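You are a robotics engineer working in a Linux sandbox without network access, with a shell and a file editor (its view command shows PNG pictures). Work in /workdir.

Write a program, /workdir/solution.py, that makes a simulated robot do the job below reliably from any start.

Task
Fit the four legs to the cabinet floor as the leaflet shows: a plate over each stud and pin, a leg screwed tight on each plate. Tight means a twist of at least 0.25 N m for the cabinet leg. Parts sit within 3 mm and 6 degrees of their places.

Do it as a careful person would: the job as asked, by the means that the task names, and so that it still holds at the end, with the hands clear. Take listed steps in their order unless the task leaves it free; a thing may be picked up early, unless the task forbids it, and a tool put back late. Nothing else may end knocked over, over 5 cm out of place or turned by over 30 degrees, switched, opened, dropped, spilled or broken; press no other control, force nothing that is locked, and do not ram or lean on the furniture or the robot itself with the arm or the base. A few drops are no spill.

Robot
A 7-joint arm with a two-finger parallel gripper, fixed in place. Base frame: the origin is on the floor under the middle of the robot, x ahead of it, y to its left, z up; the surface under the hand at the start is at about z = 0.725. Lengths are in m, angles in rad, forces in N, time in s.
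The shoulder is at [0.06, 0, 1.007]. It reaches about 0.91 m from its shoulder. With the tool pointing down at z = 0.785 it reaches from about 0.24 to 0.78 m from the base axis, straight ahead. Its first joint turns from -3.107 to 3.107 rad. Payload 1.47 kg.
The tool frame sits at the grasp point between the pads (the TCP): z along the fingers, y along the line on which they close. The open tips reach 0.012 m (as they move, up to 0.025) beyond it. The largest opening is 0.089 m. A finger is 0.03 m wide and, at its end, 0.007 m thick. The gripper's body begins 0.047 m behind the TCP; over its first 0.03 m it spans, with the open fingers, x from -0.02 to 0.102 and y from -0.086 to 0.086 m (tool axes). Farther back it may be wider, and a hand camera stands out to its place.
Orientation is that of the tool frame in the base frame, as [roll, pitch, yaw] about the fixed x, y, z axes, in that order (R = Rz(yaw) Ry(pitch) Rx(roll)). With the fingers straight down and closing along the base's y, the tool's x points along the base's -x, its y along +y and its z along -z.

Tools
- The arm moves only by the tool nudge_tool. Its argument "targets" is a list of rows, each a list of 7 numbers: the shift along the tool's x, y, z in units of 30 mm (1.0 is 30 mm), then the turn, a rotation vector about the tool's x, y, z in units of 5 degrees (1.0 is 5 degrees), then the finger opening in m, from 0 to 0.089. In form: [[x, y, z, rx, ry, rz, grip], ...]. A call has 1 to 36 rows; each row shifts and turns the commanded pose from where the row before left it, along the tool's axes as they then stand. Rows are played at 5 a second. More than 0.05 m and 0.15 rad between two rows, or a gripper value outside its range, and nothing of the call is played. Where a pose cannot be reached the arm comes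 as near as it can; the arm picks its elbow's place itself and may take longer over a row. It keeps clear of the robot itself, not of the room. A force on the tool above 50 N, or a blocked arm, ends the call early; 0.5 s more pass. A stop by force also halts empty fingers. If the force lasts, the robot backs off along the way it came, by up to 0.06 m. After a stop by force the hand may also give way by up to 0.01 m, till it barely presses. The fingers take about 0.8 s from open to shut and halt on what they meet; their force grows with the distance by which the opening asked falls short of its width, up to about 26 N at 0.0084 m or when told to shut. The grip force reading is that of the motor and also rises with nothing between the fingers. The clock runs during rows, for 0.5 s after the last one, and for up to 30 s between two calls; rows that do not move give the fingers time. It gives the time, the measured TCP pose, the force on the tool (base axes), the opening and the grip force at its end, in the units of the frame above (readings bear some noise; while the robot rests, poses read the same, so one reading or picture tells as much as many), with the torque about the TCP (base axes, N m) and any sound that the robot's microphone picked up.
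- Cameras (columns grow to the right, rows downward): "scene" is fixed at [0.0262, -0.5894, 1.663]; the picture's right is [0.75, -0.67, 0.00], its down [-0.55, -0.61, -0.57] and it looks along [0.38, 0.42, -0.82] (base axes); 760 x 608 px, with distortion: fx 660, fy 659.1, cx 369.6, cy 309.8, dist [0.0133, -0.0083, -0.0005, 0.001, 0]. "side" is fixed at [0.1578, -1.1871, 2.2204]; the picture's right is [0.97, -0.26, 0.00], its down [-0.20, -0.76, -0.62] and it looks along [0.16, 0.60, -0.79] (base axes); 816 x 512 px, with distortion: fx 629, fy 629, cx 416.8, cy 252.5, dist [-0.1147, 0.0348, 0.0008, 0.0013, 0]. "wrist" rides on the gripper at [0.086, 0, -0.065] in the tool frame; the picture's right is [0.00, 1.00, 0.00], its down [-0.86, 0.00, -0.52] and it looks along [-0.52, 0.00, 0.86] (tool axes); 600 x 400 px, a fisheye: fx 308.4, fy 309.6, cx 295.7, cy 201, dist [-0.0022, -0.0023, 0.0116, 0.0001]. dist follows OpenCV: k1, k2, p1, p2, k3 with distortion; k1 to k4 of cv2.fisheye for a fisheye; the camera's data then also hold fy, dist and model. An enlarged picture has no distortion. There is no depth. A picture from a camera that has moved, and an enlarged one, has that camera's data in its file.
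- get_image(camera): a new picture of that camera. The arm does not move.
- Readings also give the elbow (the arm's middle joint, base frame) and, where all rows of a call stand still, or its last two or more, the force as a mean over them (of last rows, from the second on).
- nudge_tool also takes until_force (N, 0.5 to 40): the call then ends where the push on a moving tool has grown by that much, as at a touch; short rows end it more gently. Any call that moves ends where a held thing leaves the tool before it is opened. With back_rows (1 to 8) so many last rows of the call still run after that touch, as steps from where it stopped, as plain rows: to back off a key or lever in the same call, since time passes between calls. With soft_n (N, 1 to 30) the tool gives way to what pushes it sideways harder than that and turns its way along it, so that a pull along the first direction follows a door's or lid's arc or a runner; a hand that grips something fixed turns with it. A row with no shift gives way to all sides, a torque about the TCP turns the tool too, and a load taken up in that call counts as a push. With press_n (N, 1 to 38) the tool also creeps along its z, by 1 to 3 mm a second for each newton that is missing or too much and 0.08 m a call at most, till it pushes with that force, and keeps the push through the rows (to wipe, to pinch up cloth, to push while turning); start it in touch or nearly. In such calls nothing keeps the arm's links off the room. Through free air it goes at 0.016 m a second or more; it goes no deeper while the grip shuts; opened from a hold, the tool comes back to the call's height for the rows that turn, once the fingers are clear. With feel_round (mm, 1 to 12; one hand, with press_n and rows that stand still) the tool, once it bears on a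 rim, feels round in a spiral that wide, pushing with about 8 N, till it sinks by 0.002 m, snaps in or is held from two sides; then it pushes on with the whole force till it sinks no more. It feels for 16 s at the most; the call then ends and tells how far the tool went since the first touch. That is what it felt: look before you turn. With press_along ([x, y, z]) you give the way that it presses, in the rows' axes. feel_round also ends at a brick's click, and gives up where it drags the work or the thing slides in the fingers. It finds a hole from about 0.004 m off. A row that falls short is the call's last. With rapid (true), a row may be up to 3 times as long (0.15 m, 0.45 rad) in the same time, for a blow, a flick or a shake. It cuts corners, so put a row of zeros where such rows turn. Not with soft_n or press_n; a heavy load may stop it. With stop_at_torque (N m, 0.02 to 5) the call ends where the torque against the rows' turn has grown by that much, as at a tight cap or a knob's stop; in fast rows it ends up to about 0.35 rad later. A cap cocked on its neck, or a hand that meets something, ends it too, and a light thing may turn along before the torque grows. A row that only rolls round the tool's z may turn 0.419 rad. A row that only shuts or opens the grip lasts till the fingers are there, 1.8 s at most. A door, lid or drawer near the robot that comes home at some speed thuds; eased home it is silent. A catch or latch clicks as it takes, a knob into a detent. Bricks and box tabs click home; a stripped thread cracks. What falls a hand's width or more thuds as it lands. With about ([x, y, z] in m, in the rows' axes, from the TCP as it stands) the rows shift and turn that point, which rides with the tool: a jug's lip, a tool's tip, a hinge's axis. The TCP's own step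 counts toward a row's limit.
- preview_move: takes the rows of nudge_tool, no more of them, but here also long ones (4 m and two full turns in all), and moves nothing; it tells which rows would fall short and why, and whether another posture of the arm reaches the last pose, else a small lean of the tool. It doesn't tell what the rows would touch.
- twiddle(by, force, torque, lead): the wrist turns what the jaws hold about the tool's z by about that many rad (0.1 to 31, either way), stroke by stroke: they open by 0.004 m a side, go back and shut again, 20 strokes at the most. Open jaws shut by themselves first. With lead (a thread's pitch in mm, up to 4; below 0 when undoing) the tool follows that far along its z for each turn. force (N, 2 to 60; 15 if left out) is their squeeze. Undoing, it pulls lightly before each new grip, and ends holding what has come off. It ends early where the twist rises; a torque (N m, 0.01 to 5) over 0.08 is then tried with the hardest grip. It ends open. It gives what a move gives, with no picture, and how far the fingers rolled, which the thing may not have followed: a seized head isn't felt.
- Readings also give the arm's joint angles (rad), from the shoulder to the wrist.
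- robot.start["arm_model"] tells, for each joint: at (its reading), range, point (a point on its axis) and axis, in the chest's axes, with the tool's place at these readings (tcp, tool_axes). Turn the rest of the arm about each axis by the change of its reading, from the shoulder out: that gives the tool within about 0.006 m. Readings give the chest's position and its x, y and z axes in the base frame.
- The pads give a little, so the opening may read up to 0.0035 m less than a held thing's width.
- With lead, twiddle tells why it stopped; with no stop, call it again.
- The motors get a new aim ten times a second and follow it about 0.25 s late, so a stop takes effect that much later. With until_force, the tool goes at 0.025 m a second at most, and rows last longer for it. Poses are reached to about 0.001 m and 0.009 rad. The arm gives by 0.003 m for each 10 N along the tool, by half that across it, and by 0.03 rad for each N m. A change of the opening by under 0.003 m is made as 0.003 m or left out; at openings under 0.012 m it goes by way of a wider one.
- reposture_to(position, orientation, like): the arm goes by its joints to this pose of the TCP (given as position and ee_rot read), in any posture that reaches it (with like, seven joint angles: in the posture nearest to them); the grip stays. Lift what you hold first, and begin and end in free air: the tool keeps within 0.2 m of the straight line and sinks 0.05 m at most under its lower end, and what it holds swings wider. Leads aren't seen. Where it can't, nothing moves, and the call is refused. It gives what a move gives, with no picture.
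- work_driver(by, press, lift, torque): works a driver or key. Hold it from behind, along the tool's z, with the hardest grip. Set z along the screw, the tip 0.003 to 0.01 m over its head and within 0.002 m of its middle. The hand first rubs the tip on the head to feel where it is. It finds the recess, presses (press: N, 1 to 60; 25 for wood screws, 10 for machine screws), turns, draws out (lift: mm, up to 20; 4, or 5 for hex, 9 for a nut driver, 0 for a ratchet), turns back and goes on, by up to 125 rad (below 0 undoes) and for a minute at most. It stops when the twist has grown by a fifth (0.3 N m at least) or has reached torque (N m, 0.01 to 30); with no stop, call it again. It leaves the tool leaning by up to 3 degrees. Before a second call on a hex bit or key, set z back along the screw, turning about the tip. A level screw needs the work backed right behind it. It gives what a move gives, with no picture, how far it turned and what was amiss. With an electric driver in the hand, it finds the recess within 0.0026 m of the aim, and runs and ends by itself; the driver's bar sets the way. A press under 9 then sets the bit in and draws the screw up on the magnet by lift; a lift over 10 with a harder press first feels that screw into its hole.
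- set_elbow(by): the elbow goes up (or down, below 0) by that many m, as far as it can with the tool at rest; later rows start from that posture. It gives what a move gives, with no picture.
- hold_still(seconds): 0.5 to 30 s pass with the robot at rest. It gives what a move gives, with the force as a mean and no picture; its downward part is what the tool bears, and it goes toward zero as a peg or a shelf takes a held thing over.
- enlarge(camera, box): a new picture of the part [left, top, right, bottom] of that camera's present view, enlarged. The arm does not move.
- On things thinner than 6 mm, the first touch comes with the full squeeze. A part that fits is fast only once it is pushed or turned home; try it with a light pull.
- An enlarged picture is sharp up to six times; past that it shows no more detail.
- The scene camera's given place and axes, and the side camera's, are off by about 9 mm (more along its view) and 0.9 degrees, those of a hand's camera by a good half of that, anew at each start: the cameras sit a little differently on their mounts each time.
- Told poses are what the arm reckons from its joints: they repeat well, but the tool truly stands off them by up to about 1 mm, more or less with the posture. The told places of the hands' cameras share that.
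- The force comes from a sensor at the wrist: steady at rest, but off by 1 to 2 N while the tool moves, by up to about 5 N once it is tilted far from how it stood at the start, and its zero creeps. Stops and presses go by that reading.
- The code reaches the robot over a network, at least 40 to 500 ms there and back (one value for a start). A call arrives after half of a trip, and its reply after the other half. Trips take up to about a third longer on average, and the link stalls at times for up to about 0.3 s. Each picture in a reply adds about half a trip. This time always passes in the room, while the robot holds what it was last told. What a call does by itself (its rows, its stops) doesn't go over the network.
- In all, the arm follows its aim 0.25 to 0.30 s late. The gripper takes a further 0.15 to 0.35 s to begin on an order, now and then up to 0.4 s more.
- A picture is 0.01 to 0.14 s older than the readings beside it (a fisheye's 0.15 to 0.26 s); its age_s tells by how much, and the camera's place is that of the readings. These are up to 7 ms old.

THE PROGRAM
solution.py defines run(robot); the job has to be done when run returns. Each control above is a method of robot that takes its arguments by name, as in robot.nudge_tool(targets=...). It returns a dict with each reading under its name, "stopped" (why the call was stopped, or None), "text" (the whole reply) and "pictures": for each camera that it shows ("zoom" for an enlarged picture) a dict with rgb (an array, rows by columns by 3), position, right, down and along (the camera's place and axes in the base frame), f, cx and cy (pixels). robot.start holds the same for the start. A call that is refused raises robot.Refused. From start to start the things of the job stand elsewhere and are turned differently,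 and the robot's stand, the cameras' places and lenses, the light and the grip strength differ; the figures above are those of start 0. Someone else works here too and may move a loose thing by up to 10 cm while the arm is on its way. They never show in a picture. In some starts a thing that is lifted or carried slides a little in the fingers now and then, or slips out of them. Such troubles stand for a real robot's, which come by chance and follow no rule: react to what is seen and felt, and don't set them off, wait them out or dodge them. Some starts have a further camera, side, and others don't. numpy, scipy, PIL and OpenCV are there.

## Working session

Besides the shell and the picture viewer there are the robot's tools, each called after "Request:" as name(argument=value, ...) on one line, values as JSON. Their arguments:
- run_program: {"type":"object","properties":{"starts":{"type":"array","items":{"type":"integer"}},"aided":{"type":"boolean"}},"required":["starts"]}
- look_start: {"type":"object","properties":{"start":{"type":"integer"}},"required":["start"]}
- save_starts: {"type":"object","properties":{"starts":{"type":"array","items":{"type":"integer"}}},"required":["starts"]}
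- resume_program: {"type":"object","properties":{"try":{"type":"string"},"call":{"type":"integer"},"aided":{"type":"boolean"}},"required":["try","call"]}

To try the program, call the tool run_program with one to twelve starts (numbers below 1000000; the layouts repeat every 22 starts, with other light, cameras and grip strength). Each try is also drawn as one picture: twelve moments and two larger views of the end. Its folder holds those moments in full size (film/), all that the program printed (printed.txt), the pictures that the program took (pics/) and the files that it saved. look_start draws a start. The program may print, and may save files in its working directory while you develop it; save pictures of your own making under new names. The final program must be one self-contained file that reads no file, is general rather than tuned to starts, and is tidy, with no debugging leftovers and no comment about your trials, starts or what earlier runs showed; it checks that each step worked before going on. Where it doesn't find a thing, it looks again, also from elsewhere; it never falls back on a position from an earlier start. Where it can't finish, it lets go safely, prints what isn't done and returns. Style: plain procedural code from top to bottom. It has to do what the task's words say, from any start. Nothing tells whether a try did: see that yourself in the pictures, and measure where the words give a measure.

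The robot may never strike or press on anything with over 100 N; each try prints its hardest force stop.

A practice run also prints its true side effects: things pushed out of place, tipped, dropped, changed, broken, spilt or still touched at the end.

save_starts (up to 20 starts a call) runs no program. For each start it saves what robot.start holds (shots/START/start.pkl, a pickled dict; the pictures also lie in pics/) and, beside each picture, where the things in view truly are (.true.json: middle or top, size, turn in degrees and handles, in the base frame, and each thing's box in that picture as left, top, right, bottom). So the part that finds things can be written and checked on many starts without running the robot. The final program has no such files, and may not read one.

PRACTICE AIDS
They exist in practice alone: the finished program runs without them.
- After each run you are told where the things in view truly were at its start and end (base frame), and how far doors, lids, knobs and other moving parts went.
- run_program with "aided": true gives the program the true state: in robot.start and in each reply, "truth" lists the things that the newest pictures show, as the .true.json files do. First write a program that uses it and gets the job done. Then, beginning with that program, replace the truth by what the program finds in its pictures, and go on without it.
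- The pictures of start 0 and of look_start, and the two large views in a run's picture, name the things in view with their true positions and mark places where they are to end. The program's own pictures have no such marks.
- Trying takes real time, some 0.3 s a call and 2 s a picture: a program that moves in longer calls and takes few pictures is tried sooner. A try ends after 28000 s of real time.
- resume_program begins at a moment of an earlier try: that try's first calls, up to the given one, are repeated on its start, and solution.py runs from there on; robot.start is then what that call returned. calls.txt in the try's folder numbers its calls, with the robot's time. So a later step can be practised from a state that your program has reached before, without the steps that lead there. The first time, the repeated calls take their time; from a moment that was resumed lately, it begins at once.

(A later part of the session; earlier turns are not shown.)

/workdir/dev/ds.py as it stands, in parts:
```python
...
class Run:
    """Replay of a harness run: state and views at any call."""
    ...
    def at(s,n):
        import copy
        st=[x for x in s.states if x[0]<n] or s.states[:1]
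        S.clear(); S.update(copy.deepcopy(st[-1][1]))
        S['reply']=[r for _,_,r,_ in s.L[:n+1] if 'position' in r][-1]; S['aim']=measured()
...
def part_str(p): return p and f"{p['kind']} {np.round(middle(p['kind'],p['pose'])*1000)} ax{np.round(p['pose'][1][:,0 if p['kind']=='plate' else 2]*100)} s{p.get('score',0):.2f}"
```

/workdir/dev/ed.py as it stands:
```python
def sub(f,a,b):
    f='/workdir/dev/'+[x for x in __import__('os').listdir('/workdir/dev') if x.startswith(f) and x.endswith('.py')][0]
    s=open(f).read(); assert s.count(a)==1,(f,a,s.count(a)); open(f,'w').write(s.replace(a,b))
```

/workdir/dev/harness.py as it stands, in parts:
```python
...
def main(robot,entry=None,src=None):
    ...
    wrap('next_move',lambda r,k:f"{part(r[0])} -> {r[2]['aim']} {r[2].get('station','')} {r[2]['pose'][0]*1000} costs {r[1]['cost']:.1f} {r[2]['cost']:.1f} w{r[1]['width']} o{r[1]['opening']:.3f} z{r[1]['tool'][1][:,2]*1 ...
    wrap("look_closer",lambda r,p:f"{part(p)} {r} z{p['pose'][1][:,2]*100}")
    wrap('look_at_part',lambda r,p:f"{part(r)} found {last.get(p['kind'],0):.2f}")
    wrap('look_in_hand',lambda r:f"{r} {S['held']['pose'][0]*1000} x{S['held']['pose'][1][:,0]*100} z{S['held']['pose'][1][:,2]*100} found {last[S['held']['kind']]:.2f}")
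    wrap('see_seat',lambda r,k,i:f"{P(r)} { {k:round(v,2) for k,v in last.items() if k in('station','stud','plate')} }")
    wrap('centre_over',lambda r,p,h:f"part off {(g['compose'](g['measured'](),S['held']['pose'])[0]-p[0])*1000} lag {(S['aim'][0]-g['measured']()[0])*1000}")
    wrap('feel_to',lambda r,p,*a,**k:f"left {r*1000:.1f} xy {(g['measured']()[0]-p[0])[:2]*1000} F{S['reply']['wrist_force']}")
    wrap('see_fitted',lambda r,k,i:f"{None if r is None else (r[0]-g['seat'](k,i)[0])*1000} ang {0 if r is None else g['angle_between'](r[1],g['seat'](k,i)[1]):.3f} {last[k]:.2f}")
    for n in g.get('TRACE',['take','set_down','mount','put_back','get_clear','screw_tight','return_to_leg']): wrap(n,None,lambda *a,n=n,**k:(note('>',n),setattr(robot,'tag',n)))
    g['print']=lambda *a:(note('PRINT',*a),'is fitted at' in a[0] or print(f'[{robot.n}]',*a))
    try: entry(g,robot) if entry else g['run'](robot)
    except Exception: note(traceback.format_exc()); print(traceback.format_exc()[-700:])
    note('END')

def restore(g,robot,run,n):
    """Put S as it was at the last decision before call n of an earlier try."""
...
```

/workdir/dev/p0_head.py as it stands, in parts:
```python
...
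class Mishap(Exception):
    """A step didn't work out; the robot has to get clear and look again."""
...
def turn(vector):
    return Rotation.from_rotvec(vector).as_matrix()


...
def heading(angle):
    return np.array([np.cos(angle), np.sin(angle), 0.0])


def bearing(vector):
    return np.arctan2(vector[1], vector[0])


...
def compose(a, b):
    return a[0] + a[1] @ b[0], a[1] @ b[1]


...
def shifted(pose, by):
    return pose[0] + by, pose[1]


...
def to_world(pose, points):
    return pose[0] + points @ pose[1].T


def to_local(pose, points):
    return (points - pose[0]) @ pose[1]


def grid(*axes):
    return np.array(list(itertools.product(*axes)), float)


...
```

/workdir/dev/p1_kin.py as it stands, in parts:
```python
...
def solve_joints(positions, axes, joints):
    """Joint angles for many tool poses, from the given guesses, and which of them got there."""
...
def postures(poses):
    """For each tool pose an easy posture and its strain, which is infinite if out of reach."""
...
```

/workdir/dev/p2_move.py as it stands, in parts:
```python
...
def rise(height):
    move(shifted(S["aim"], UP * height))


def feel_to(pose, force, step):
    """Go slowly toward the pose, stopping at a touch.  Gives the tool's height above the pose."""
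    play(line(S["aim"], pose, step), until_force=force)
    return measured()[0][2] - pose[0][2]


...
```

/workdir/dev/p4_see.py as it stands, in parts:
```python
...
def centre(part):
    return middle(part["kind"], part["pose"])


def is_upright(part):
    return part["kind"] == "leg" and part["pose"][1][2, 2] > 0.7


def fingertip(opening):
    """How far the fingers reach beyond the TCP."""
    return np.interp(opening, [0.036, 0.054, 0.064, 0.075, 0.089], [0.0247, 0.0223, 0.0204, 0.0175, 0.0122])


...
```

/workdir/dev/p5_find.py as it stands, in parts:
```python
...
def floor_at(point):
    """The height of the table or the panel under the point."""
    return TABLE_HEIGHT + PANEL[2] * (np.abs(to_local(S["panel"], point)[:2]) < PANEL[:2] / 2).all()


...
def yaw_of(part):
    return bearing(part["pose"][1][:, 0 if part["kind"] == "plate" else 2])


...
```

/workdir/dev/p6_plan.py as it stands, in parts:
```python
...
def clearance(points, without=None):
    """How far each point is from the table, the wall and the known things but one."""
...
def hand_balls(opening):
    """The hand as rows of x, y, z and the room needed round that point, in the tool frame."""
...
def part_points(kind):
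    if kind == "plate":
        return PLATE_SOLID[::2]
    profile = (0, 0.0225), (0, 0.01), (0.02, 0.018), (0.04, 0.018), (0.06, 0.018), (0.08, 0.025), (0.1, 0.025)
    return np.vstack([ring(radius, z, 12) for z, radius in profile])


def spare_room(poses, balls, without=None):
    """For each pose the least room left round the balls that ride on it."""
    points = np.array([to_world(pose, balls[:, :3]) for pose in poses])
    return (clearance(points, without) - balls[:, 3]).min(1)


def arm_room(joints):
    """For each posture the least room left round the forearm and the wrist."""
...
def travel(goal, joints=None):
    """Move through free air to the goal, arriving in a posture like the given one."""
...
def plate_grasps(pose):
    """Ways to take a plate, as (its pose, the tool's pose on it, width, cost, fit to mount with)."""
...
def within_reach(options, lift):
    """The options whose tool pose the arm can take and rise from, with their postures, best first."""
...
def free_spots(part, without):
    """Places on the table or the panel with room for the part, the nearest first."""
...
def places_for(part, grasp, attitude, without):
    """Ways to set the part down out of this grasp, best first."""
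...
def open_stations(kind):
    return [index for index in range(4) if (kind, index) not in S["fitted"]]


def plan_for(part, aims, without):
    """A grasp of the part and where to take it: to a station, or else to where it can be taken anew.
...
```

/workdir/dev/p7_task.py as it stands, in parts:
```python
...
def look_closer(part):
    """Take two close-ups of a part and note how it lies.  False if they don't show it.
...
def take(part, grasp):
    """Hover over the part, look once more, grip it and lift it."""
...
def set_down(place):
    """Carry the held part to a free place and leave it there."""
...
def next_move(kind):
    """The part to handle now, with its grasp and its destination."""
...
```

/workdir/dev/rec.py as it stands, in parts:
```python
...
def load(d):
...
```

View /workdir/runs/021_start80/film/11_1875s.png

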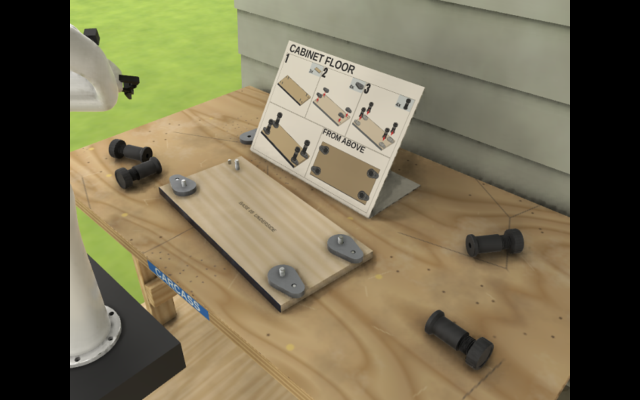

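```bash
cd /workdir/runs/021_start80; sed -n 60,100p /workdir/dev/ds.py; grep -n "get_image\|enlarge" calls.txt | sed -n 20,70p | cut -c1-110; ls pics | sed -n 1,80p | tr '\n' ' '
```

```text
            while True:
                try: s.states.append(pickle.load(f))
                except (EOFError,pickle.UnpicklingError): break
        s.notes=open(d+'/notes.txt').read()
    def at(s,n):
        import copy
        st=[x for x in s.states if x[0]<n] or s.states[:1]
        S.clear(); S.update(copy.deepcopy(st[-1][1]))
        S['reply']=[r for _,_,r,_ in s.L[:n+1] if 'position' in r][-1]; S['aim']=measured()
    def view(s,n):
        S['reply']=[r for _,_,r,_ in s.L[:n+1] if 'position' in r][-1]
        return view_of(list(s.L[n][2]['pictures'].values())[0])
    def pics(s,lo,hi): return [i for i in range(lo,hi+1) if s.L[i][2]['pictures'] and s.L[i][0]=='get_image']
def part_str(p): return p and f"{p['kind']} {np.round(middle(p['kind'],p['pose'])*1000)} ax{np.round(p['pose'][1][:,0 if p['kind']=='plate' else 2]*100)} s{p.get('score',0):.2f}"
62:62 164.8 s get_image
70:70 179.9 s enlarge
72:72 182.4 s enlarge
80:80 200.4 s enlarge
82:82 208.5 s get_image
91:91 227.4 s enlarge
98:98 244.4 s get_image
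108:108 269.3 s enlarge
110:110 271.7 s enlarge
117:117 288.2 s enlarge
122:122 301.9 s get_image
125:125 307.2 s get_image
128:128 312.3 s get_image
131:131 317.5 s get_image
135:135 336.2 s get_image
137:137 339.8 s get_image
139:139 343.5 s get_image
141:141 347.1 s get_image
145:145 364.0 s get_image
147:147 368.4 s get_image
149:149 372.2 s get_image
151:151 375.8 s get_image
155:155 391.4 s get_image
157:157 395.2 s get_image
159:159 398.8 s get_image
161:161 402.4 s get_image
163:163 415.5 s enlarge
172:172 451.4 s enlarge
177:177 474.7 s enlarge
179:179 479.7 s enlarge
181:181 490.6 s enlarge
183:183 494.6 s enlarge
186:186 510.4 s enlarge
188:188 517.4 s enlarge
190:190 525.8 s enlarge
192:192 529.6 s enlarge
196:196 545.2 s get_image
198:198 548.9 s get_image
200:200 552.5 s get_image
203:203 557.6 s get_image
205:205 572.4 s enlarge
212:212 601.1 s enlarge
217:217 624.8 s enlarge
219:219 630.0 s enlarge
222:222 650.9 s enlarge
224:224 657.9 s enlarge
226:226 672.6 s enlarge
228:228 677.0 s enlarge
234:234 703.0 s enlarge
236:236 706.7 s enlarge
240:240 724.3 s get_image
000_scene.json 000_scene.png 000_side.json 000_side.png 000_wrist.json 000_wrist.png 003_wrist.json 003_wrist.png 007_wrist.json 007_wrist.png 011_wrist.json 011_wrist.png 015_wrist.json 015_wrist.png 018_zoom.json 018_zoom.png 020_zoom.json 020_zoom.png 023_zoom.json 023_zoom.png 026_zoom.json 026_zoom.png 028_zoom.json 028_zoom.png 031_zoom.json 031_zoom.png 035_wrist.json 035_wrist.png 046_zoom.json 046_zoom.png 048_zoom.json 048_zoom.png 057_zoom.json 057_zoom.png 060_wrist.json 060_wrist.png 072_wrist.json 072_wrist.png 074_wrist.json 074_wrist.png 077_wrist.json 077_wrist.png 079_wrist.json 079_wrist.png 082_wrist.json 082_wrist.png 091_zoom.json 091_zoom.png 093_zoom.json 093_zoom.png 103_zoom.json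 103_zoom.png 106_wrist.json 106_wrist.png 116_zoom.json 116_zoom.png 124_wrist.json 124_wrist.png 136_zoom.json 136_zoom.png 138_zoom.json 138_zoom.png 146_zoom.json 146_zoom.png 152_wrist.json 152_wrist.png 155_wrist.json 155_wrist.png 158_wrist.json 158_wrist.png 162_wrist.json 162_wrist.png 167_wrist.json 167_wrist.png 169_wrist.json 169_wrist.png 171_wrist.json 171_wrist.png 173_wrist.json 173_wrist.png 
```

```bash
cd /workdir/dev; export OMP_NUM_THREADS=1 OPENBLAS_NUM_THREADS=1 PYTHONPATH=/workdir/dev:$PYTHONPATH
cat > t_far.py <<'E'
from ds import *
import glob,pickle
rows=[]
for d in sorted(glob.glob('/workdir/runs/0*_start*')):
    if not os.path.exists(d+'/states.pkl'): continue
    states=[]
    with open(d+'/states.pkl','rb') as f:
        while True:
            try: states.append(pickle.load(f))
            except Exception: break
    if not states or 'leaflet' not in states[0][1]: continue
    first=[centre(p) for p in states[0][1]['loose']]; seen=[]
    for n,s in states:
        for p in s['loose']:
            c=centre(p)
            if p['score']<1 and p['score']>0.45 and min(gap(c,f) for f in first+seen)>0.03:
                seen.append(c); rows.append((np.hypot(*c[:2]),d[-12:],n,p['kind'],c[:2].round(3),to_local(s['leaflet'],c)[:2].round(2),round(min(gap(c,f) for f in first),3)))
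    rows.append((max(np.hypot(*c[:2]) for c in first),d[-12:],'first'))
rows.sort(key=lambda r:-r[0])
for r in [r for r in rows if r[2]!='first'][:14]: print('%.3f'%r[0],*r[1:])
print([('%.2f'%r[0],r[1]) for r in rows if r[2]=='first'][:14])
for f in '/tmp/m0.pkl','/tmp/m1.pkl':
    for s,kind in pickle.load(open(f,'rb')):
        p=[p for p in s['loose'] if p['kind']==kind][0]; c=centre(p); print(kind,c[:2].round(3),'%.3f'%np.hypot(*c[:2]),to_local(s['leaflet'],c)[:2].round(2))
E
python t_far.py; python -c "
import pickle,numpy as np
st=pickle.load(open('/workdir/shots/0/start.pkl','rb')); m=st['arm_model']
np.set_printoptions(precision=3,suppress=True)
P=np.array(m['point']); print(P,np.array(m['range']),m['tcp']); print(np.linalg.norm(P[3]-P[1]),np.linalg.norm(P[5]-P[3]),np.linalg.norm(np.array(m['tcp'])-P[5]))"
```

```text
0.851 /020_start67 237 leg [ 0.781 -0.339] [ 0.17 -0.44] 0.07
0.843 s/008_start2 161 plate [ 0.739 -0.405] [ 0.01 -0.38] 0.061
0.834 /013_start17 348 leg [ 0.791 -0.263] [-0.09 -0.42] 0.141
0.796 /021_start80 60 plate [0.722 0.337] [0.06 0.26] 0.073
0.757 /011_start15 184 leg [0.534 0.536] [-0.12  0.37] 0.053
0.739 /016_start27 185 plate [ 0.676 -0.299] [-0.1  -0.15] 0.229
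0.726 /011_start17 40 plate [0.627 0.367] [-0.1   0.24] 0.088
0.721 /017_start40 652 leg [ 0.711 -0.117] [ 0.01 -0.29] 0.072
0.718 s/008_start6 244 leg [ 0.589 -0.411] [-0.13 -0.36] 0.091
0.713 s/008_start4 195 plate [0.68  0.214] [-0.06  0.35] 0.098
0.712 /017_start23 661 plate [0.658 0.271] [-0.09  0.13] 0.089
0.707 /011_start18 66 plate [0.591 0.39 ] [-0.12  0.22] 0.054
0.705 /013_start16 201 plate [0.668 0.225] [0.01 0.34] 0.087
0.705 s/008_start0 134 plate [ 0.655 -0.261] [-0.06 -0.28] 0.059
[('0.90', '/021_start78'), ('0.89', '/007_start12'), ('0.89', '/008_start12'), ('0.88', '/021_start83'), ('0.88', '021_start105'), ('0.88', '/013_start17'), ('0.88', '/011_start17'), ('0.87', 's/008_start1'), ('0.87', '/020_start67'), ('0.87', '/013_start13'), ('0.87', '/011_start13'), ('0.86', 's/010_start1'), ('0.86', '/017_start23'), ('0.86', '/019_start45')]
plate [ 0.808 -0.242] 0.843 [ 0.1  -0.27]
leg [ 0.806 -0.461] 0.929 [ 0.22 -0.55]
plate [ 0.704 -0.652] 0.960 [-0.09 -0.66]
plate [ 0.758 -0.62 ] 0.979 [-0.03 -0.63]
plate [ 0.727 -0.603] 0.945 [-0.07 -0.61]
plate [ 0.738 -0.641] 0.977 [-0.05 -0.65]
leg [0.681 0.611] 0.915 [-0.05  0.58]
leg [ 0.823 -0.434] 0.931 [-0.1  -0.59]
leg [ 0.785 -0.51 ] 0.936 [-0.16 -0.66]
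plate [0.798 0.516] 0.950 [-0.02  0.39]
[[0.06  0.    0.   ]
 [0.06  0.    0.   ]
 [0.066 0.002 0.293]
 [0.112 0.027 0.292]
 [0.416 0.191 0.23 ]
 [0.416 0.191 0.23 ]
 [0.483 0.227 0.133]] [[-3.054  3.054]
 [-2.025  2.059]
 [-3.054  3.054]
 [-0.052  3.159]
 [-3.054  3.054]
 [-1.658  3.107]
 [-3.054  3.054]] [0.4834, 0.2265, -0.0169]
0.29762432696269975 0.3511183703539306 0.2582282904718226
```

```bash
cd /workdir/dev; export OMP_NUM_THREADS=1 OPENBLAS_NUM_THREADS=1 PYTHONPATH=/workdir/dev:$PYTHONPATH
cat > t_80.py <<'E'
from ds import *
R=Run('021_start80'); R.at(118)
part=[p for p in S['loose'] if p['kind']=='plate' and p['pose'][0][0]>0.7][0]; print(part_str(part),S['leaflet'][0],np.degrees(bearing(S['leaflet'][1][:,0])),np.degrees(yaw_of(part)))
rows=[]
for pose,hold,width,cost,m in plate_grasps(part['pose']):
    tool=compose(pose,hold); rows.append((tool,width,cost))
j,strain=postures([r[0] for r in rows])
for (tool,width,cost),q,s in zip(rows,j,strain):
    if not np.isfinite(s): continue
    b=hand_balls(width+0.008); room=[spare_room([shifted(tool,UP*u)],b,part)[0] for u in (0,0.05,HOVER)]
    P=to_world(tool,b[:,:3]); k=(clearance(P,part)-b[:,3]).argmin()
    up=solve_joints(tool[0][None]+UP*HOVER,tool[1][None],q[None])[1][0]
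    if room[0]>-0.02: print('z',tool[1][:,2].round(2),'x',tool[1][:,0].round(2),'w',width,'room',np.round(room,3),b[k],up,'arm %.3f'%arm_room(q[None])[0],'q4 %.2f'%q[3])
E
python t_80.py; cd /workdir/runs/021_start80; python - <<'E'
import sys; sys.path.insert(0,'/workdir')
from PIL import Image
ims=[Image.open(f'pics/{n}.png').convert('RGB') for n in ('152_wrist','155_wrist')]
w=sum(i.width for i in ims); o=Image.new('RGB',(w,ims[0].height)); x=0
for i in ims: o.paste(i,(x,0)); x+=i.width
o.save('/workdir/view/s80.png')
E
```

```text
plate [722. 337. 731.] ax[99. 15. -0.] s0.68 [0.655  0.0825 0.725 ] -1.7188733853924076 8.777085319553338
z [ 0.52 -0.1  -0.85] x [ 0.83 -0.17  0.53] w 0.054 room [-0.019 -0.015 -0.007] [ 0.015   0.0526 -0.0192  0.0047] True arm 0.090 q4 1.41
z [ 0.52 -0.1  -0.85] x [-0.83  0.17 -0.53] w 0.054 room [-0.019 -0.015 -0.007] [-0.015  -0.0526 -0.0192  0.0047] True arm 0.091 q4 1.41
z [ 0.66 -0.13 -0.74] x [ 0.73 -0.14  0.67] w 0.054 room [-0.015 -0.014 -0.007] [ 0.015   0.0467 -0.0052  0.0036] True arm 0.099 q4 1.47
z [ 0.66 -0.13 -0.74] x [-0.73  0.14 -0.67] w 0.054 room [-0.015 -0.014 -0.007] [-0.015  -0.0467 -0.0052  0.0036] True arm 0.100 q4 1.47
z [ 0.77 -0.15 -0.62] x [ 0.6  -0.12  0.79] w 0.054 room [-0.014 -0.013 -0.003] [ 0.015   0.0467 -0.0052  0.0036] True arm 0.098 q4 1.49
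z [ 0.32 -0.12 -0.94] x [ 0.88 -0.34  0.34] w 0.054 room [-0.017 -0.015 -0.012] [ 0.015   0.0526 -0.0192  0.0047] True arm 0.075 q4 1.17
z [ 0.32 -0.12 -0.94] x [-0.88  0.34 -0.34] w 0.054 room [-0.017 -0.015 -0.005] [-0.015  -0.0526 -0.0192  0.0047] True arm 0.075 q4 1.17
z [ 0.49 -0.19 -0.85] x [ 0.79 -0.31  0.53] w 0.054 room [-0.015 -0.014 -0.004] [0.015  0.0451 0.0128 0.0021] True arm 0.093 q4 1.31
z [ 0.49 -0.19 -0.85] x [-0.79  0.31 -0.53] w 0.054 room [-0.015 -0.014 -0.004] [-0.015  -0.0451  0.0128  0.0021] True arm 0.093 q4 1.31
z [ 0.62 -0.24 -0.74] x [ 0.69 -0.27  0.67] w 0.054 room [-0.014 -0.012 -0.002] [0.015  0.0451 0.0128 0.0021] True arm 0.105 q4 1.37
z [ 0.62 -0.24 -0.74] x [-0.69  0.27 -0.67] w 0.054 room [-0.014 -0.012 -0.002] [-0.015  -0.0451  0.0128  0.0021] True arm 0.105 q4 1.37
z [ 0.73 -0.29 -0.62] x [ 0.57 -0.22  0.79] w 0.054 room [-0.013 -0.008  0.003] [0.015  0.0451 0.0128 0.0021] True arm 0.103 q4 1.40
```

View /workdir/view/s80.png

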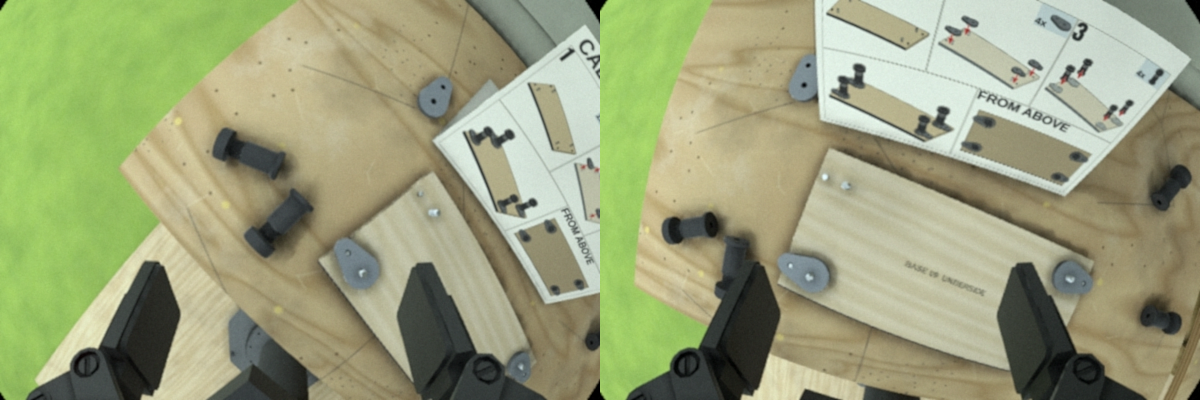

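```bash
cd /workdir/dev; export OMP_NUM_THREADS=1 OPENBLAS_NUM_THREADS=1 PYTHONPATH=/workdir/dev:$PYTHONPATH
cp -r p[0-9]_*.py old/ 2>/dev/null; cat p[0-9]_*.py > fallback_021.py; cat ed.py; grep -n "def fingertip" -A4 p*.py; grep -n "^MIDDLE\|^PLATE_SOLID" -A2 p4_see.py
cat >> p6_plan.py <<'E'


def plan_to_drag(part):
    """A pose of the shut fingertips on a part that no grasp gets at, and a shift toward a free place."""
    here, points, balls = centre(part), part_points(part["kind"]), hand_balls(0)
    top = here + UP * (PLATE_THICKNESS / 2 if part["kind"] == "plate" else 0.0175)
    body = np.c_[points, np.zeros(len(points))]
    shifts = [0.08 * heading(bearing(spot - here)) for spot in free_spots(part, part)[:60] if gap(spot, here) > 0.06]
    shifts = [shift for shift in shifts if floor_at(here + shift) == floor_at(here) and spare_room(
        [shifted(part["pose"], shift * share + 0.006 * UP) for share in (0.25, 0.5, 0.75, 1)], body, part).min() > 0]
    tips, angles = grid((-0.015, 0.015), (-0.007, 0.007), [fingertip(0)]), np.arange(0, 2 * np.pi, np.pi / 6)
    options = []
    for yaw, lean, spin in grid(angles, (0.2, 0.45, 0.7, 0.95), angles):
        axes = turn(UP * yaw) @ turn(-Y * lean) @ DOWN @ turn(UP * spin)
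        tool = top - axes @ tips[(tips @ axes[2]).argmin()], axes
        room = spare_room([shifted(tool, UP * up) for up in (0, 0.03, 0.06)], balls, part).min()
        if room > 0:
            options.append(dict(tool=tool, cost=lean - 100 * room))
    for option, shift in itertools.product(within_reach(options, 0.06)[:10], shifts):
        way = [shifted(option["tool"], shift * share) for share in (0.25, 0.5, 0.75, 1)]
        if spare_room(way, balls, part).min() > 0 and np.isfinite(postures(way[-1:])[1][0]):
            return dict(option, shift=shift)
    return None
E
python - <<'E'
from ed import sub
sub('p7','''# ---------------------------------------------------------------- mounting
''','''def drag(plan):
    """Press the shut fingertips on a part and draw it along."""
    S["grip"] = 0.0
    travel(shifted(plan["tool"], UP * 0.06), plan["joints"])
    if (feel_to(shifted(plan["tool"], UP * 0.012), 6, 0.005) < 0.004
            and abs(feel_to(shifted(plan["tool"], -UP * 0.008), 4, 0.001) - 0.008) < 0.005):
        feel_to(shifted(S["aim"], plan["shift"] - 0.001 * UP), 15, 0.005)
    rise(0.06)


# ---------------------------------------------------------------- mounting
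''')
sub('p7','''    """The part to handle now, with its grasp and its destination."""''','''    """The part to handle now, with its grasp and its destination; None if none can be taken."""''')
sub('p7','''    for plan in filter(None, map(plan_to_make_room, parts)):
        return plan
    raise Mishap(f"no {kind} can be seen and taken")
''','''    return next(filter(None, map(plan_to_make_room, parts)), None)


def drag_one_out(kind):
    """Draw a part of this kind out of the tight place where it lies, if that can be done."""
    for part in S["loose"]:
        plan = part["kind"] == kind and look_closer(part) and plan_to_drag(part)
        if plan:
            drag(plan)
            return
''')
sub('p7','''    part, grasp, place = next_move("plate" if open_stations("plate") else "leg")
    take(part, grasp)
''','''    kind = "plate" if open_stations("plate") else "leg"
    plan = next_move(kind)
    if plan is None:
        drag_one_out(kind)
        raise Mishap(f"no {kind} was seen where it could be taken")
    part, grasp, place = plan
    take(part, grasp)
''')
sub('p7','''    for place in places_for(part, grasp, "upright" if is_upright(part) else "lying", None)[:60:15]:
        try:
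            return set_down(place)
        except Mishap:
            if not S["held"]:
                return
            rise(0.06)
''','''    places = places_for(part, grasp, "upright" if is_upright(part) else "lying", None)
    for _ in range(4):
        try:
            if places:
                return set_down(places[0])
        except Mishap:
            if not S["held"]:
                return
            rise(0.06)
            places = [place for place in places if gap(place["pose"][0], places[0]["pose"][0]) > 0.12]
''')
E
sed -i "s|wrap('next_move',lambda r,k:f\"|wrap('plan_to_drag',lambda r,p:r and f\"{P(r['tool'])} z{r['tool'][1][:,2]*100} shift {r['shift']*1000}\")\n    wrap('next_move',lambda r,k:r and f\"|" harness.py
cat > t_80b.py <<'E'
from ds import *
import pickle
R=Run('021_start80'); R.at(118)
part=[p for p in S['loose'] if p['kind']=='plate' and p['pose'][0][0]>0.7][0]
def show(part):
    t=time.time(); r=plan_to_drag(part); print(part_str(part),r and (r['tool'][1][:,2].round(2),r['tool'][1][:,0].round(2),r['shift'].round(3),round(r['cost'],2),r['joints'].round(2)),'%.1fs'%(time.time()-t))
    if r: print('   then', bool(plan_for(dict(part,pose=shifted(part['pose'],r['shift'])),('station','lying') if part['kind']=='plate' else ('station','upright','lying'),part)))
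show(part)
for f in '/tmp/m0.pkl','/tmp/m1.pkl':
    for s,kind in pickle.load(open(f,'rb')):
        S.clear(); S.update(s); show([p for p in s['loose'] if p['kind']==kind][0])
E
python t_80b.py
```

```text
def sub(f,a,b):
    f='/workdir/dev/'+[x for x in __import__('os').listdir('/workdir/dev') if x.startswith(f) and x.endswith('.py')][0]
    s=open(f).read(); assert s.count(a)==1,(f,a,s.count(a)); open(f,'w').write(s.replace(a,b))
p4_see.py:46:def fingertip(opening):
p4_see.py-47-    """How far the fingers reach beyond the TCP."""
p4_see.py-48-    return np.interp(opening, [0.036, 0.054, 0.064, 0.075, 0.089], [0.0247, 0.0223, 0.0204, 0.0175, 0.0122])
p4_see.py-49-
p4_see.py-50-
19:PLATE_SOLID = np.vstack([plate_outline(0), plate_outline(PLATE_THICKNESS)])
20-PLATE_RIMS = [plate_outline(PLATE_THICKNESS), ring(0.0047, PLATE_THICKNESS, x=PIN_OFFSET)]
21-SHAPES = {
--
30:MIDDLE = {"plate": np.array([0.0155, 0, 0.006]), "leg": np.array([0, 0, 0.05]),
31-          "station": np.array([0.01, 0, 0.012]), "stud": np.array([0, 0, 0.02]), "panel": np.zeros(3)}
32-
plate [722. 337. 731.] ax[99. 15. -0.] s0.68 (array([ 0.38, -0.22, -0.9 ]), array([ 0.04,  0.98, -0.22]), array([-0.08, -0.  ,  0.  ]), np.float64(0.26), array([ 0.59,  1.06, -0.06,  1.1 , -0.47,  0.83, -0.71])) 0.6s
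   then True
plate [ 808. -242.  731.] ax[-99.  15.   0.] s1.00 (array([ 0.56,  0.32, -0.76]), array([ 0.1 , -0.94, -0.32]), array([-0.08, -0.  ,  0.  ]), np.float64(0.39), array([-0.49,  1.14,  0.13,  1.04,  0.76,  0.69,  0.58])) 0.4s
   then True
leg [ 806. -461.  749.] ax[-13. -99.   4.] s1.00 (array([ 0.7 , -0.41, -0.58]), array([-0.68, -0.6 , -0.41]), array([-0.074,  0.032,  0.   ]), np.float64(-1.74), array([-0.56,  1.37,  0.04,  0.83,  0.04, -0.01,  2.01])) 0.7s
   then True
plate [ 704. -652.  731.] ax[-98.  18.   0.] s1.00 None 0.9s
plate [ 758. -620.  731.] ax[-100.    3.    0.] s1.00 None 0.8s
plate [ 727. -603.  731.] ax[-69.  72.   0.] s1.00 None 0.7s
plate [ 738. -641.  731.] ax[-55.  84.   0.] s1.00 None 0.8s
leg [681. 611. 749.] ax[100.  -3.   4.] s1.00 (array([ 0.41,  0.7 , -0.58]), array([ 0.6 , -0.68, -0.41]), array([-0.057, -0.057,  0.   ]), np.float64(-1.42), array([0.66, 1.34, 0.32, 0.85, 0.6 , 0.1 , 1.07])) 0.8s
   then True
leg [ 823. -434.  749.] ax[62. 78.  4.] s1.00 (array([ 0.7 , -0.41, -0.58]), array([ 0.18,  0.9 , -0.41]), array([-0.074,  0.032,  0.   ]), np.float64(-1.73), array([-0.53,  1.38,  0.01,  0.81,  0.01, -0.  , -2.11])) 0.7s
   then True
leg [ 785. -510.  749.] ax[89. 46.  4.] s1.00 (array([ 0.7 , -0.41, -0.58]), array([0.68, 0.6 , 0.41]), array([-0.061,  0.051,  0.   ]), np.float64(-1.32), array([-0.64,  1.46,  0.12,  0.67,  0.15,  0.08, -1.35])) 0.7s
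   then True
plate [798. 516. 731.] ax[100.  -5.   0.] s1.00 None 0.7s
```

```bash
cd /workdir/dev; export PYTHONPATH=/workdir/dev
python - <<'E'
from ed import sub
sub('p7','''    places = places_for(part, grasp, "upright" if is_upright(part) else "lying", None)
    for _ in range(4):
        try:
            if places:
                return set_down(places[0])
        except Mishap:
            if not S["held"]:
                return
            rise(0.06)
            places = [place for place in places if gap(place["pose"][0], places[0]["pose"][0]) > 0.12]
''','''    tried = []
    for place in places_for(part, grasp, "upright" if is_upright(part) else "lying", None):
        if len(tried) == 4 or any(gap(place["pose"][0], spot) < 0.12 for spot in tried):
            continue
        tried.append(place["pose"][0])
        try:
            set_down(place)
        except Mishap:
            rise(0.06)
        if not S["held"]:
            return
''')
E
sed -i "s/'screw_tight','return_to_leg'\]/'screw_tight','return_to_leg','drag']/" harness.py
cat > /workdir/solution.py <<'E'
import sys; sys.path.insert(0,'/workdir/dev')
import harness
def entry(g,robot):
    S=harness.restore(g,robot,'021_start80',117)
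    todo=g['left_to_do']; g['left_to_do']=lambda:[x for x in todo() if 'plate' in x] if S['failures']<4 else []
    g['work']()
def run(robot): harness.main(robot,entry)
E
sed -n 113,120p /workdir/runs/021_start80/calls.txt
```

```text
113 282.9 s nudge_tool
114 284.9 s nudge_tool
115 286.4 s nudge_tool
116 287.7 s nudge_tool
117 288.2 s enlarge
118 290.8 s nudge_tool
119 292.7 s nudge_tool
120 299.8 s nudge_tool
```

Request:
resume_program(try="021_start80", call=117)

```text
start 80: the program ran to its end; ended at 422 s after 46 calls; force stops 0; side effects: none; picture: runs/022_start80/film.png
truly, at the start (base frame, m): cabinet floor panel middle [0.472, 0.034, 0.747], turned -97.0 degrees; leg plate middle [0.535, 0.533, 0.731], turned -97.0 degrees; leg plate middle [0.654, 0.36, 0.731], turned 6.0 degrees; leg plate middle [0.367, -0.3, 0.731], turned 169.0 degrees; leg plate middle [0.599, -0.315, 0.731], turned -148.0 degrees; cabinet leg middle [0.388, 0.369, 0.749], turned 1.0 degrees; cabinet leg middle [0.474, -0.454, 0.749], turned 85.0 degrees; cabinet leg middle [0.736, -0.383, 0.749], turned 141.0 degrees; cabinet leg middle [0.427, 0.471, 0.749], turned -66.0 degrees; leaflet middle [0.749, 0.076, 0.858], turned -91.0 degrees
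truly, at the end (base frame, m): cabinet floor panel middle [0.472, 0.034, 0.747], turned -97.0 degrees; leg plate middle [0.427, 0.247, 0.749], turned 83.0 degrees; leg plate middle [0.57, 0.228, 0.749], turned 83.0 degrees; leg plate middle [0.375, -0.161, 0.749], turned -98.0 degrees; leg plate middle [0.518, -0.18, 0.749], turned -98.0 degrees; cabinet leg middle [0.388, 0.369, 0.749], turned 1.0 degrees; cabinet leg middle [0.474, -0.454, 0.749], turned 85.0 degrees; cabinet leg middle [0.736, -0.383, 0.749], turned 141.0 degrees; cabinet leg middle [0.427, 0.471, 0.749], turned -66.0 degrees; leaflet middle [0.749, 0.076, 0.858], turned -91.0 degrees
[126] Trouble: no plate was seen where it could be taken.
```

```bash
cd /workdir/runs/022_start80; cut -c1-220 notes.txt | head -60
```

```text
[117 1s] next_move None cpu0.2
  #118 nudge_t target=22 t=295.0 p=[0.7177, 0.3348, 0.8761] F=[0.4, 0.0, 0.3] o=0.0735 q=[0.5, 0.8, -0.0, 1.2, 0.0, 0.8, -0.0]   (5s)
  #119 enlarge box=[171, 79, 414, 323] (1s)
  #120 nudge_t target=16 t=300.1 p=[0.6505, 0.301, 0.8522] F=[0.5, -0.1, 0.0] o=0.0735 q=[0.5, 0.6, -0.0, 2.1, -0.0, -0.4, 0.0]   (3s)
  #121 enlarge box=[170, 79, 414, 322] (2s)
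[121 18s] look_closer plate [722.4 334.7 731. ] ax[98.8 15.8  0. ] s0.59 True z[ -0.  -0. 100.] cpu5.8
[121 19s] plan_to_drag [722.4 345.6 764.6] rv[142.1  38.1  38. ] z[ 55.8 -32.2 -76.5] shift [-80.  -0.   0.] cpu0.7
[121 19s] > drag
  #122 nudge_t target=19 t=312.8 p=[0.7223, 0.3459, 0.8258] F=[0.4, 0.0, 0.4] o=0.0 q=[0.9, 1.0, -0.5, 1.2, -0.4, 0.8, 0.4]   (9s)
  #123 nudge_t target=10,until_=6 t=316.6 p=[0.7222, 0.3452, 0.7763] F=[0.5, -0.1, 0.3] o=0.0 q=[0.9, 1.1, -0.5, 1.1, -0.4, 0.7, 0.5]   (4s)
[123 32s] feel_to left -0.3 xy [-0.2 -0.4] F[0.5, -0.1, 0.3] cpu0.0
  #124 nudge_t target=20,until_=4 t=321.4 p=[0.7225, 0.346, 0.7611] F=[0.3, -0.1, 0.9] o=0.0 q=[0.9, 1.2, -0.5, 1.1, -0.4, 0.7, 0.5] stopped in row 19: the force on the tool changed by as much as was asked; the commanded
[124 37s] feel_to left 4.5 xy [0.1 0.4] F[0.3, -0.1, 0.9] cpu0.0
  #125 nudge_t target=17,until_=15 t=325.8 p=[0.6425, 0.3466, 0.7615] F=[0.5, -0.2, 4.1] o=0.0 q=[1.1, 1.0, -0.6, 1.5, -0.4, 0.6, 0.6]   (8s)
[125 45s] feel_to left 1.4 xy [-0.   0.6] F[0.5, -0.2, 4.1] cpu0.0
  #126 nudge_t target=3 t=327.6 p=[0.6421, 0.3469, 0.8198] F=[0.3, 0.3, 0.4] o=0.0 q=[1.1, 0.8, -0.6, 1.6, -0.4, 0.7, 0.6]   (2s)
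[126 47s] PRINT Trouble: no plate was seen where it could be taken.
[126 47s] > get_clear
  #127 nudge_t target=2 t=329.4 p=[0.6422, 0.3469, 0.8196] F=[0.3, 0.3, 0.2] o=0.0161 q=[1.1, 0.8, -0.6, 1.6, -0.4, 0.7, 0.6]   (1s)
  #128 nudge_t target=5 t=331.4 p=[0.6423, 0.3471, 0.9446] F=[0.3, -0.1, 0.0] o=0.0161 q=[1.1, 0.6, -0.6, 1.5, -0.4, 0.9, 0.4]   (1s)
  #129 nudge_t target=2 t=333.8 p=[0.6426, 0.3469, 0.9447] F=[0.3, -0.2, 0.1] o=0.0889 q=[1.1, 0.6, -0.6, 1.5, -0.4, 0.9, 0.4]   (2s)
  #130 nudge_t target=15 t=337.9 p=[0.3945, 0.3452, 1.0947] F=[0.5, -0.2, 0.1] o=0.0889 q=[1.2, -0.4, -0.3, 2.3, -0.2, 0.7, 0.2]   (3s)
  #131 get_image  (1s)
  #132 nudge_t target=9 t=341.7 p=[0.5238, 0.1279, 1.0947] F=[0.1, 0.2, 0.4] o=0.0889 q=[0.9, -0.4, -0.5, 2.3, -0.4, 0.8, 0.3]   (2s)
  #133 set_elb by=0.2 t=343.2 p=[0.5235, 0.1285, 1.0945] F=[0.5, -0.2, 0.2] o=0.0889 q=[0.7, -0.4, -0.4, 2.3, -0.2, 0.7, 0.2]  ['out of reach, approached as far as the arm can: row 1'] (1s)
  #134 get_image  (2s)
  #135 nudge_t target=9 t=346.8 p=[0.5233, -0.1288, 1.0963] F=[0.3, -0.3, 0.7] o=0.0889 q=[0.3, -0.4, -0.5, 2.3, -0.4, 0.8, 0.3]   (2s)
  #136 set_elb by=0.2 t=348.4 p=[0.5229, -0.1288, 1.0955] F=[0.5, 0.1, 0.3] o=0.0889 q=[0.1, -0.4, -0.3, 2.3, -0.2, 0.7, 0.2]  ['out of reach, approached as far as the arm can: row 1'] (1s)
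  #137 get_image  (1s)
  #138 nudge_t target=9 t=351.9 p=[0.3941, -0.344, 1.0963] F=[0.4, 0.0, 0.4] o=0.0889 q=[-0.2, -0.5, -0.5, 2.3, -0.4, 0.8, 0.3]   (2s)
  #139 set_elb by=0.2 t=353.5 p=[0.394, -0.3442, 1.0959] F=[0.4, -0.1, 0.3] o=0.0889 q=[-0.5, -0.4, -0.3, 2.3, -0.2, 0.7, 0.1]  ['out of reach, approached as far as the arm can: row 1'] (2s)
  #140 get_image  (1s)
[140 79s] survey panel [472.8  34.3 743. ] rv[-0.   0.  82.9] leaflet [655.   82.5 725. ] rv[ 0.   0.  -1.7]
      leg [387.1 369.3 748.8] ax[-99.9  -1.3   3.6] s0.74
      leg [ 736.8 -382.7  748.8] ax[ 77.2 -63.5   3.6] s0.69
      leg [ 475.2 -453.6  748.8] ax[ -9.4 -99.5   3.6] s0.69
      plate [644.4 337.1 731. ] ax[98.7 16.2 -0. ] s0.66
      leg [425.3 472.1 748.8] ax[-40.2  91.5   3.6] s0.62 cpu7.2
[140 79s] next_move plate [644.4 337.1 731. ] ax[98.7 16.2 -0. ] s0.66 -> station 1 [567.8 213.9 743. ] costs 0.7 1.0 w0.054 o0.078 z[  -0.    0. -100.] cpu0.3
[140 79s] > take
  #141 nudge_t target=36 t=370.1 p=[0.5546, 0.1159, 0.9216] F=[0.3, 0.1, 0.3] o=0.078 q=[0.3, 0.1, -0.0, 2.1, -0.2, 0.8, -1.6]   (11s)
  #142 nudge_t target=18 t=374.7 p=[0.6302, 0.3338, 0.8389] F=[0.4, -0.2, 0.4] o=0.078 q=[0.4, 0.8, 0.3, 1.2, -0.2, 1.1, -2.7]   (3s)
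  #143 get_image  (2s)
[143 95s] look_at_part plate [644.2 335.3 731. ] ax[98.9 14.9 -0. ] s0.72 found 0.78 cpu0.1
  #144 nudge_t target=1 t=376.9 p=[0.6295, 0.3328, 0.8089] F=[0.3, 0.0, -0.3] o=0.078 q=[0.4, 0.8, 0.3, 1.3, -0.2, 1.0, -2.6]   (1s)
  #145 nudge_t target=10,until_=7 t=379.9 p=[0.6293, 0.3317, 0.7605] F=[0.4, -0.1, 0.3] o=0.078 q=[0.4, 0.9, 0.2, 1.3, -0.2, 1.0, -2.6]   (2s)
[145 98s] feel_to left -1.3 xy [ 0.5 -1.3] F[0.4, -0.1, 0.3] cpu0.0
  #146 nudge_t target=4,until_=7 t=381.8 p=[0.6296, 0.3335, 0.7496] F=[0.2, 0.0, 0.3] o=0.078 q=[0.4, 0.9, 0.2, 1.3, -0.2, 0.9, -2.6]   (1s)
[146 99s] feel_to left -0.2 xy [0.8 0.5] F[0.2, 0.0, 0.3] cpu0.0
  #147 nudge_t target=2 t=383.8 p=[0.6296, 0.3335, 0.7501] F=[0.4, -0.1, 0.7] o=0.0539 q=[0.4, 0.9, 0.2, 1.3, -0.2, 0.9, -2.6]   (2s)
  #148 nudge_t target=2 t=385.1 p=[0.6296, 0.3335, 0.7501] F=[0.1, -0.2, 0.8] o=0.0539 q=[0.4, 0.9, 0.2, 1.3, -0.2, 0.9, -2.6]   (2s)
  #149 nudge_t target=3 t=386.8 p=[0.6291, 0.3334, 0.8094] F=[0.2, -0.1, -0.1] o=0.0539 q=[0.4, 0.8, 0.3, 1.3, -0.2, 1.0, -2.6]   (2s)
[149 105s] > mount
  #150 nudge_t target=36 t=395.1 p=[0.593, 0.291, 0.83] F=[0.5, 0.0, 0.2] o=0.0539 q=[0.8, 0.6, -0.4, 1.6, 0.3, 1.0, 0.4]   (10s)
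  #151 nudge_t target=18 t=399.8 p=[0.5756, 0.2715, 0.8131] F=[0.6, 0.0, 0.0] o=0.0539 q=[1.0, 0.7, -0.7, 1.7, 0.5, 0.9, 1.9]   (7s)
  #152 set_elb by=0.2 t=401.4 p=[0.5754, 0.2716, 0.8131] F=[0.3, -0.2, 0.1] o=0.0539 q=[0.8, 0.6, -0.3, 1.7, 0.2, 0.9, 2.0]  ['out of reach, approached as far as the arm can: row 1'] (2s)
  #153 enlarge box=[155, 0, 423, 267] (2s)
[153 126s] see_seat [567.  212.7 743. ] rv[-0.   0.  82.6] {'plate': np.float64(0.78), 'station': np.float64(0.65)} cpu0.1
  #154 nudge_t target=2 t=403.7 p=[0.5663, 0.2135, 0.8134] F=[0.3, 0.0, 0.1] o=0.0539 q=[0.7, 0.5, -0.3, 1.9, 0.2, 0.8, 2.0]   (2s)
  #155 enlarge box=[144, 115, 428, 400] (2s)
```

```bash
cd /workdir/dev; export PYTHONPATH=/workdir/dev
python - <<'E'
from ed import sub
sub('p7','''    if (feel_to(shifted(plan["tool"], UP * 0.012), 6, 0.005) < 0.004
            and abs(feel_to(shifted(plan["tool"], -UP * 0.008), 4, 0.001) - 0.008) < 0.005):
''','''    if (feel_to(shifted(plan["tool"], UP * 0.012), 6, 0.005) < 0.004
            and 0.004 < feel_to(shifted(plan["tool"], -UP * 0.012), 4, 0.001) < 0.02):
''')
E
cat > /workdir/solution.py <<'E'
import sys; sys.path.insert(0,'/workdir/dev')
import harness
def entry(g,robot):
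    S=harness.restore(g,robot,'021_start80',117)
    for part in list(S['loose']):
        plan=g['look_closer'](part) and g['plan_to_drag'](part)
        print(part['kind'],g['centre'](part).round(3),plan and plan['shift'].round(3))
        if plan:
            try: g['drag'](plan)
            except g['Mishap'] as e: print(e)
            g['get_clear'](); g['survey'](g['survey_views'](g['SURVEYS'][0]))
            new=min(S['loose'],key=lambda p:g['gap'](g['centre'](p),g['centre'](part)))
        S['loose']=[p for p in S['loose']]
def entry(g,robot):
    S=harness.restore(g,robot,'021_start80',117)
    for c in [g['centre'](p) for p in S['loose']]:
        part=min(S['loose'],key=lambda p:g['gap'](g['centre'](p),c))
        plan=g['look_closer'](part) and g['plan_to_drag'](part)
        print(part['kind'],(g['centre'](part)*1000).round(),plan and (plan['shift']*1000).round())
        if plan:
            try: g['drag'](plan)
            except g['Mishap'] as e: print(e)
            g['get_clear'](); g['survey'](g['survey_views'](g['SURVEYS'][0]))
def run(robot): harness.main(robot,entry)
E
```

```text
(no output)
```

Request:
resume_program(try="021_start80", call=117)

```text
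start 80: the program ran to its end; ended at 677 s after 117 calls; force stops 0; side effects: none; picture: runs/023_start80/film.png
truly, at the start (base frame, m): cabinet floor panel middle [0.472, 0.034, 0.747], turned -97.0 degrees; leg plate middle [0.535, 0.533, 0.731], turned -97.0 degrees; leg plate middle [0.654, 0.36, 0.731], turned 6.0 degrees; leg plate middle [0.367, -0.3, 0.731], turned 169.0 degrees; leg plate middle [0.599, -0.315, 0.731], turned -148.0 degrees; cabinet leg middle [0.388, 0.369, 0.749], turned 1.0 degrees; cabinet leg middle [0.474, -0.454, 0.749], turned 85.0 degrees; cabinet leg middle [0.736, -0.383, 0.749], turned 141.0 degrees; cabinet leg middle [0.427, 0.471, 0.749], turned -66.0 degrees; leaflet middle [0.749, 0.076, 0.858], turned -91.0 degrees
truly, at the end (base frame, m): cabinet floor panel middle [0.472, 0.034, 0.747], turned -97.0 degrees; leg plate middle [0.427, 0.247, 0.749], turned 83.0 degrees; leg plate middle [0.648, 0.335, 0.731], turned 9.0 degrees; leg plate middle [0.375, -0.161, 0.749], turned -98.0 degrees; leg plate middle [0.518, -0.18, 0.749], turned -98.0 degrees; cabinet leg middle [0.389, 0.378, 0.748], turned 83.0 degrees; cabinet leg middle [0.484, -0.454, 0.748], turned 2.0 degrees; cabinet leg middle [0.729, -0.389, 0.748], turned -138.0 degrees; cabinet leg middle [0.435, 0.474, 0.748], turned 16.0 degrees
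leg [388. 368. 749.] [ 72. -36.   0.]
leg [ 473. -453.  749.] [36. 72.  0.]
plate [722. 335. 731.] [-80.  -0.   0.]
leg [ 735. -383.  749.] [-78.  19.   0.]
leg [426. 470. 749.] [72. 36.  0.]
```

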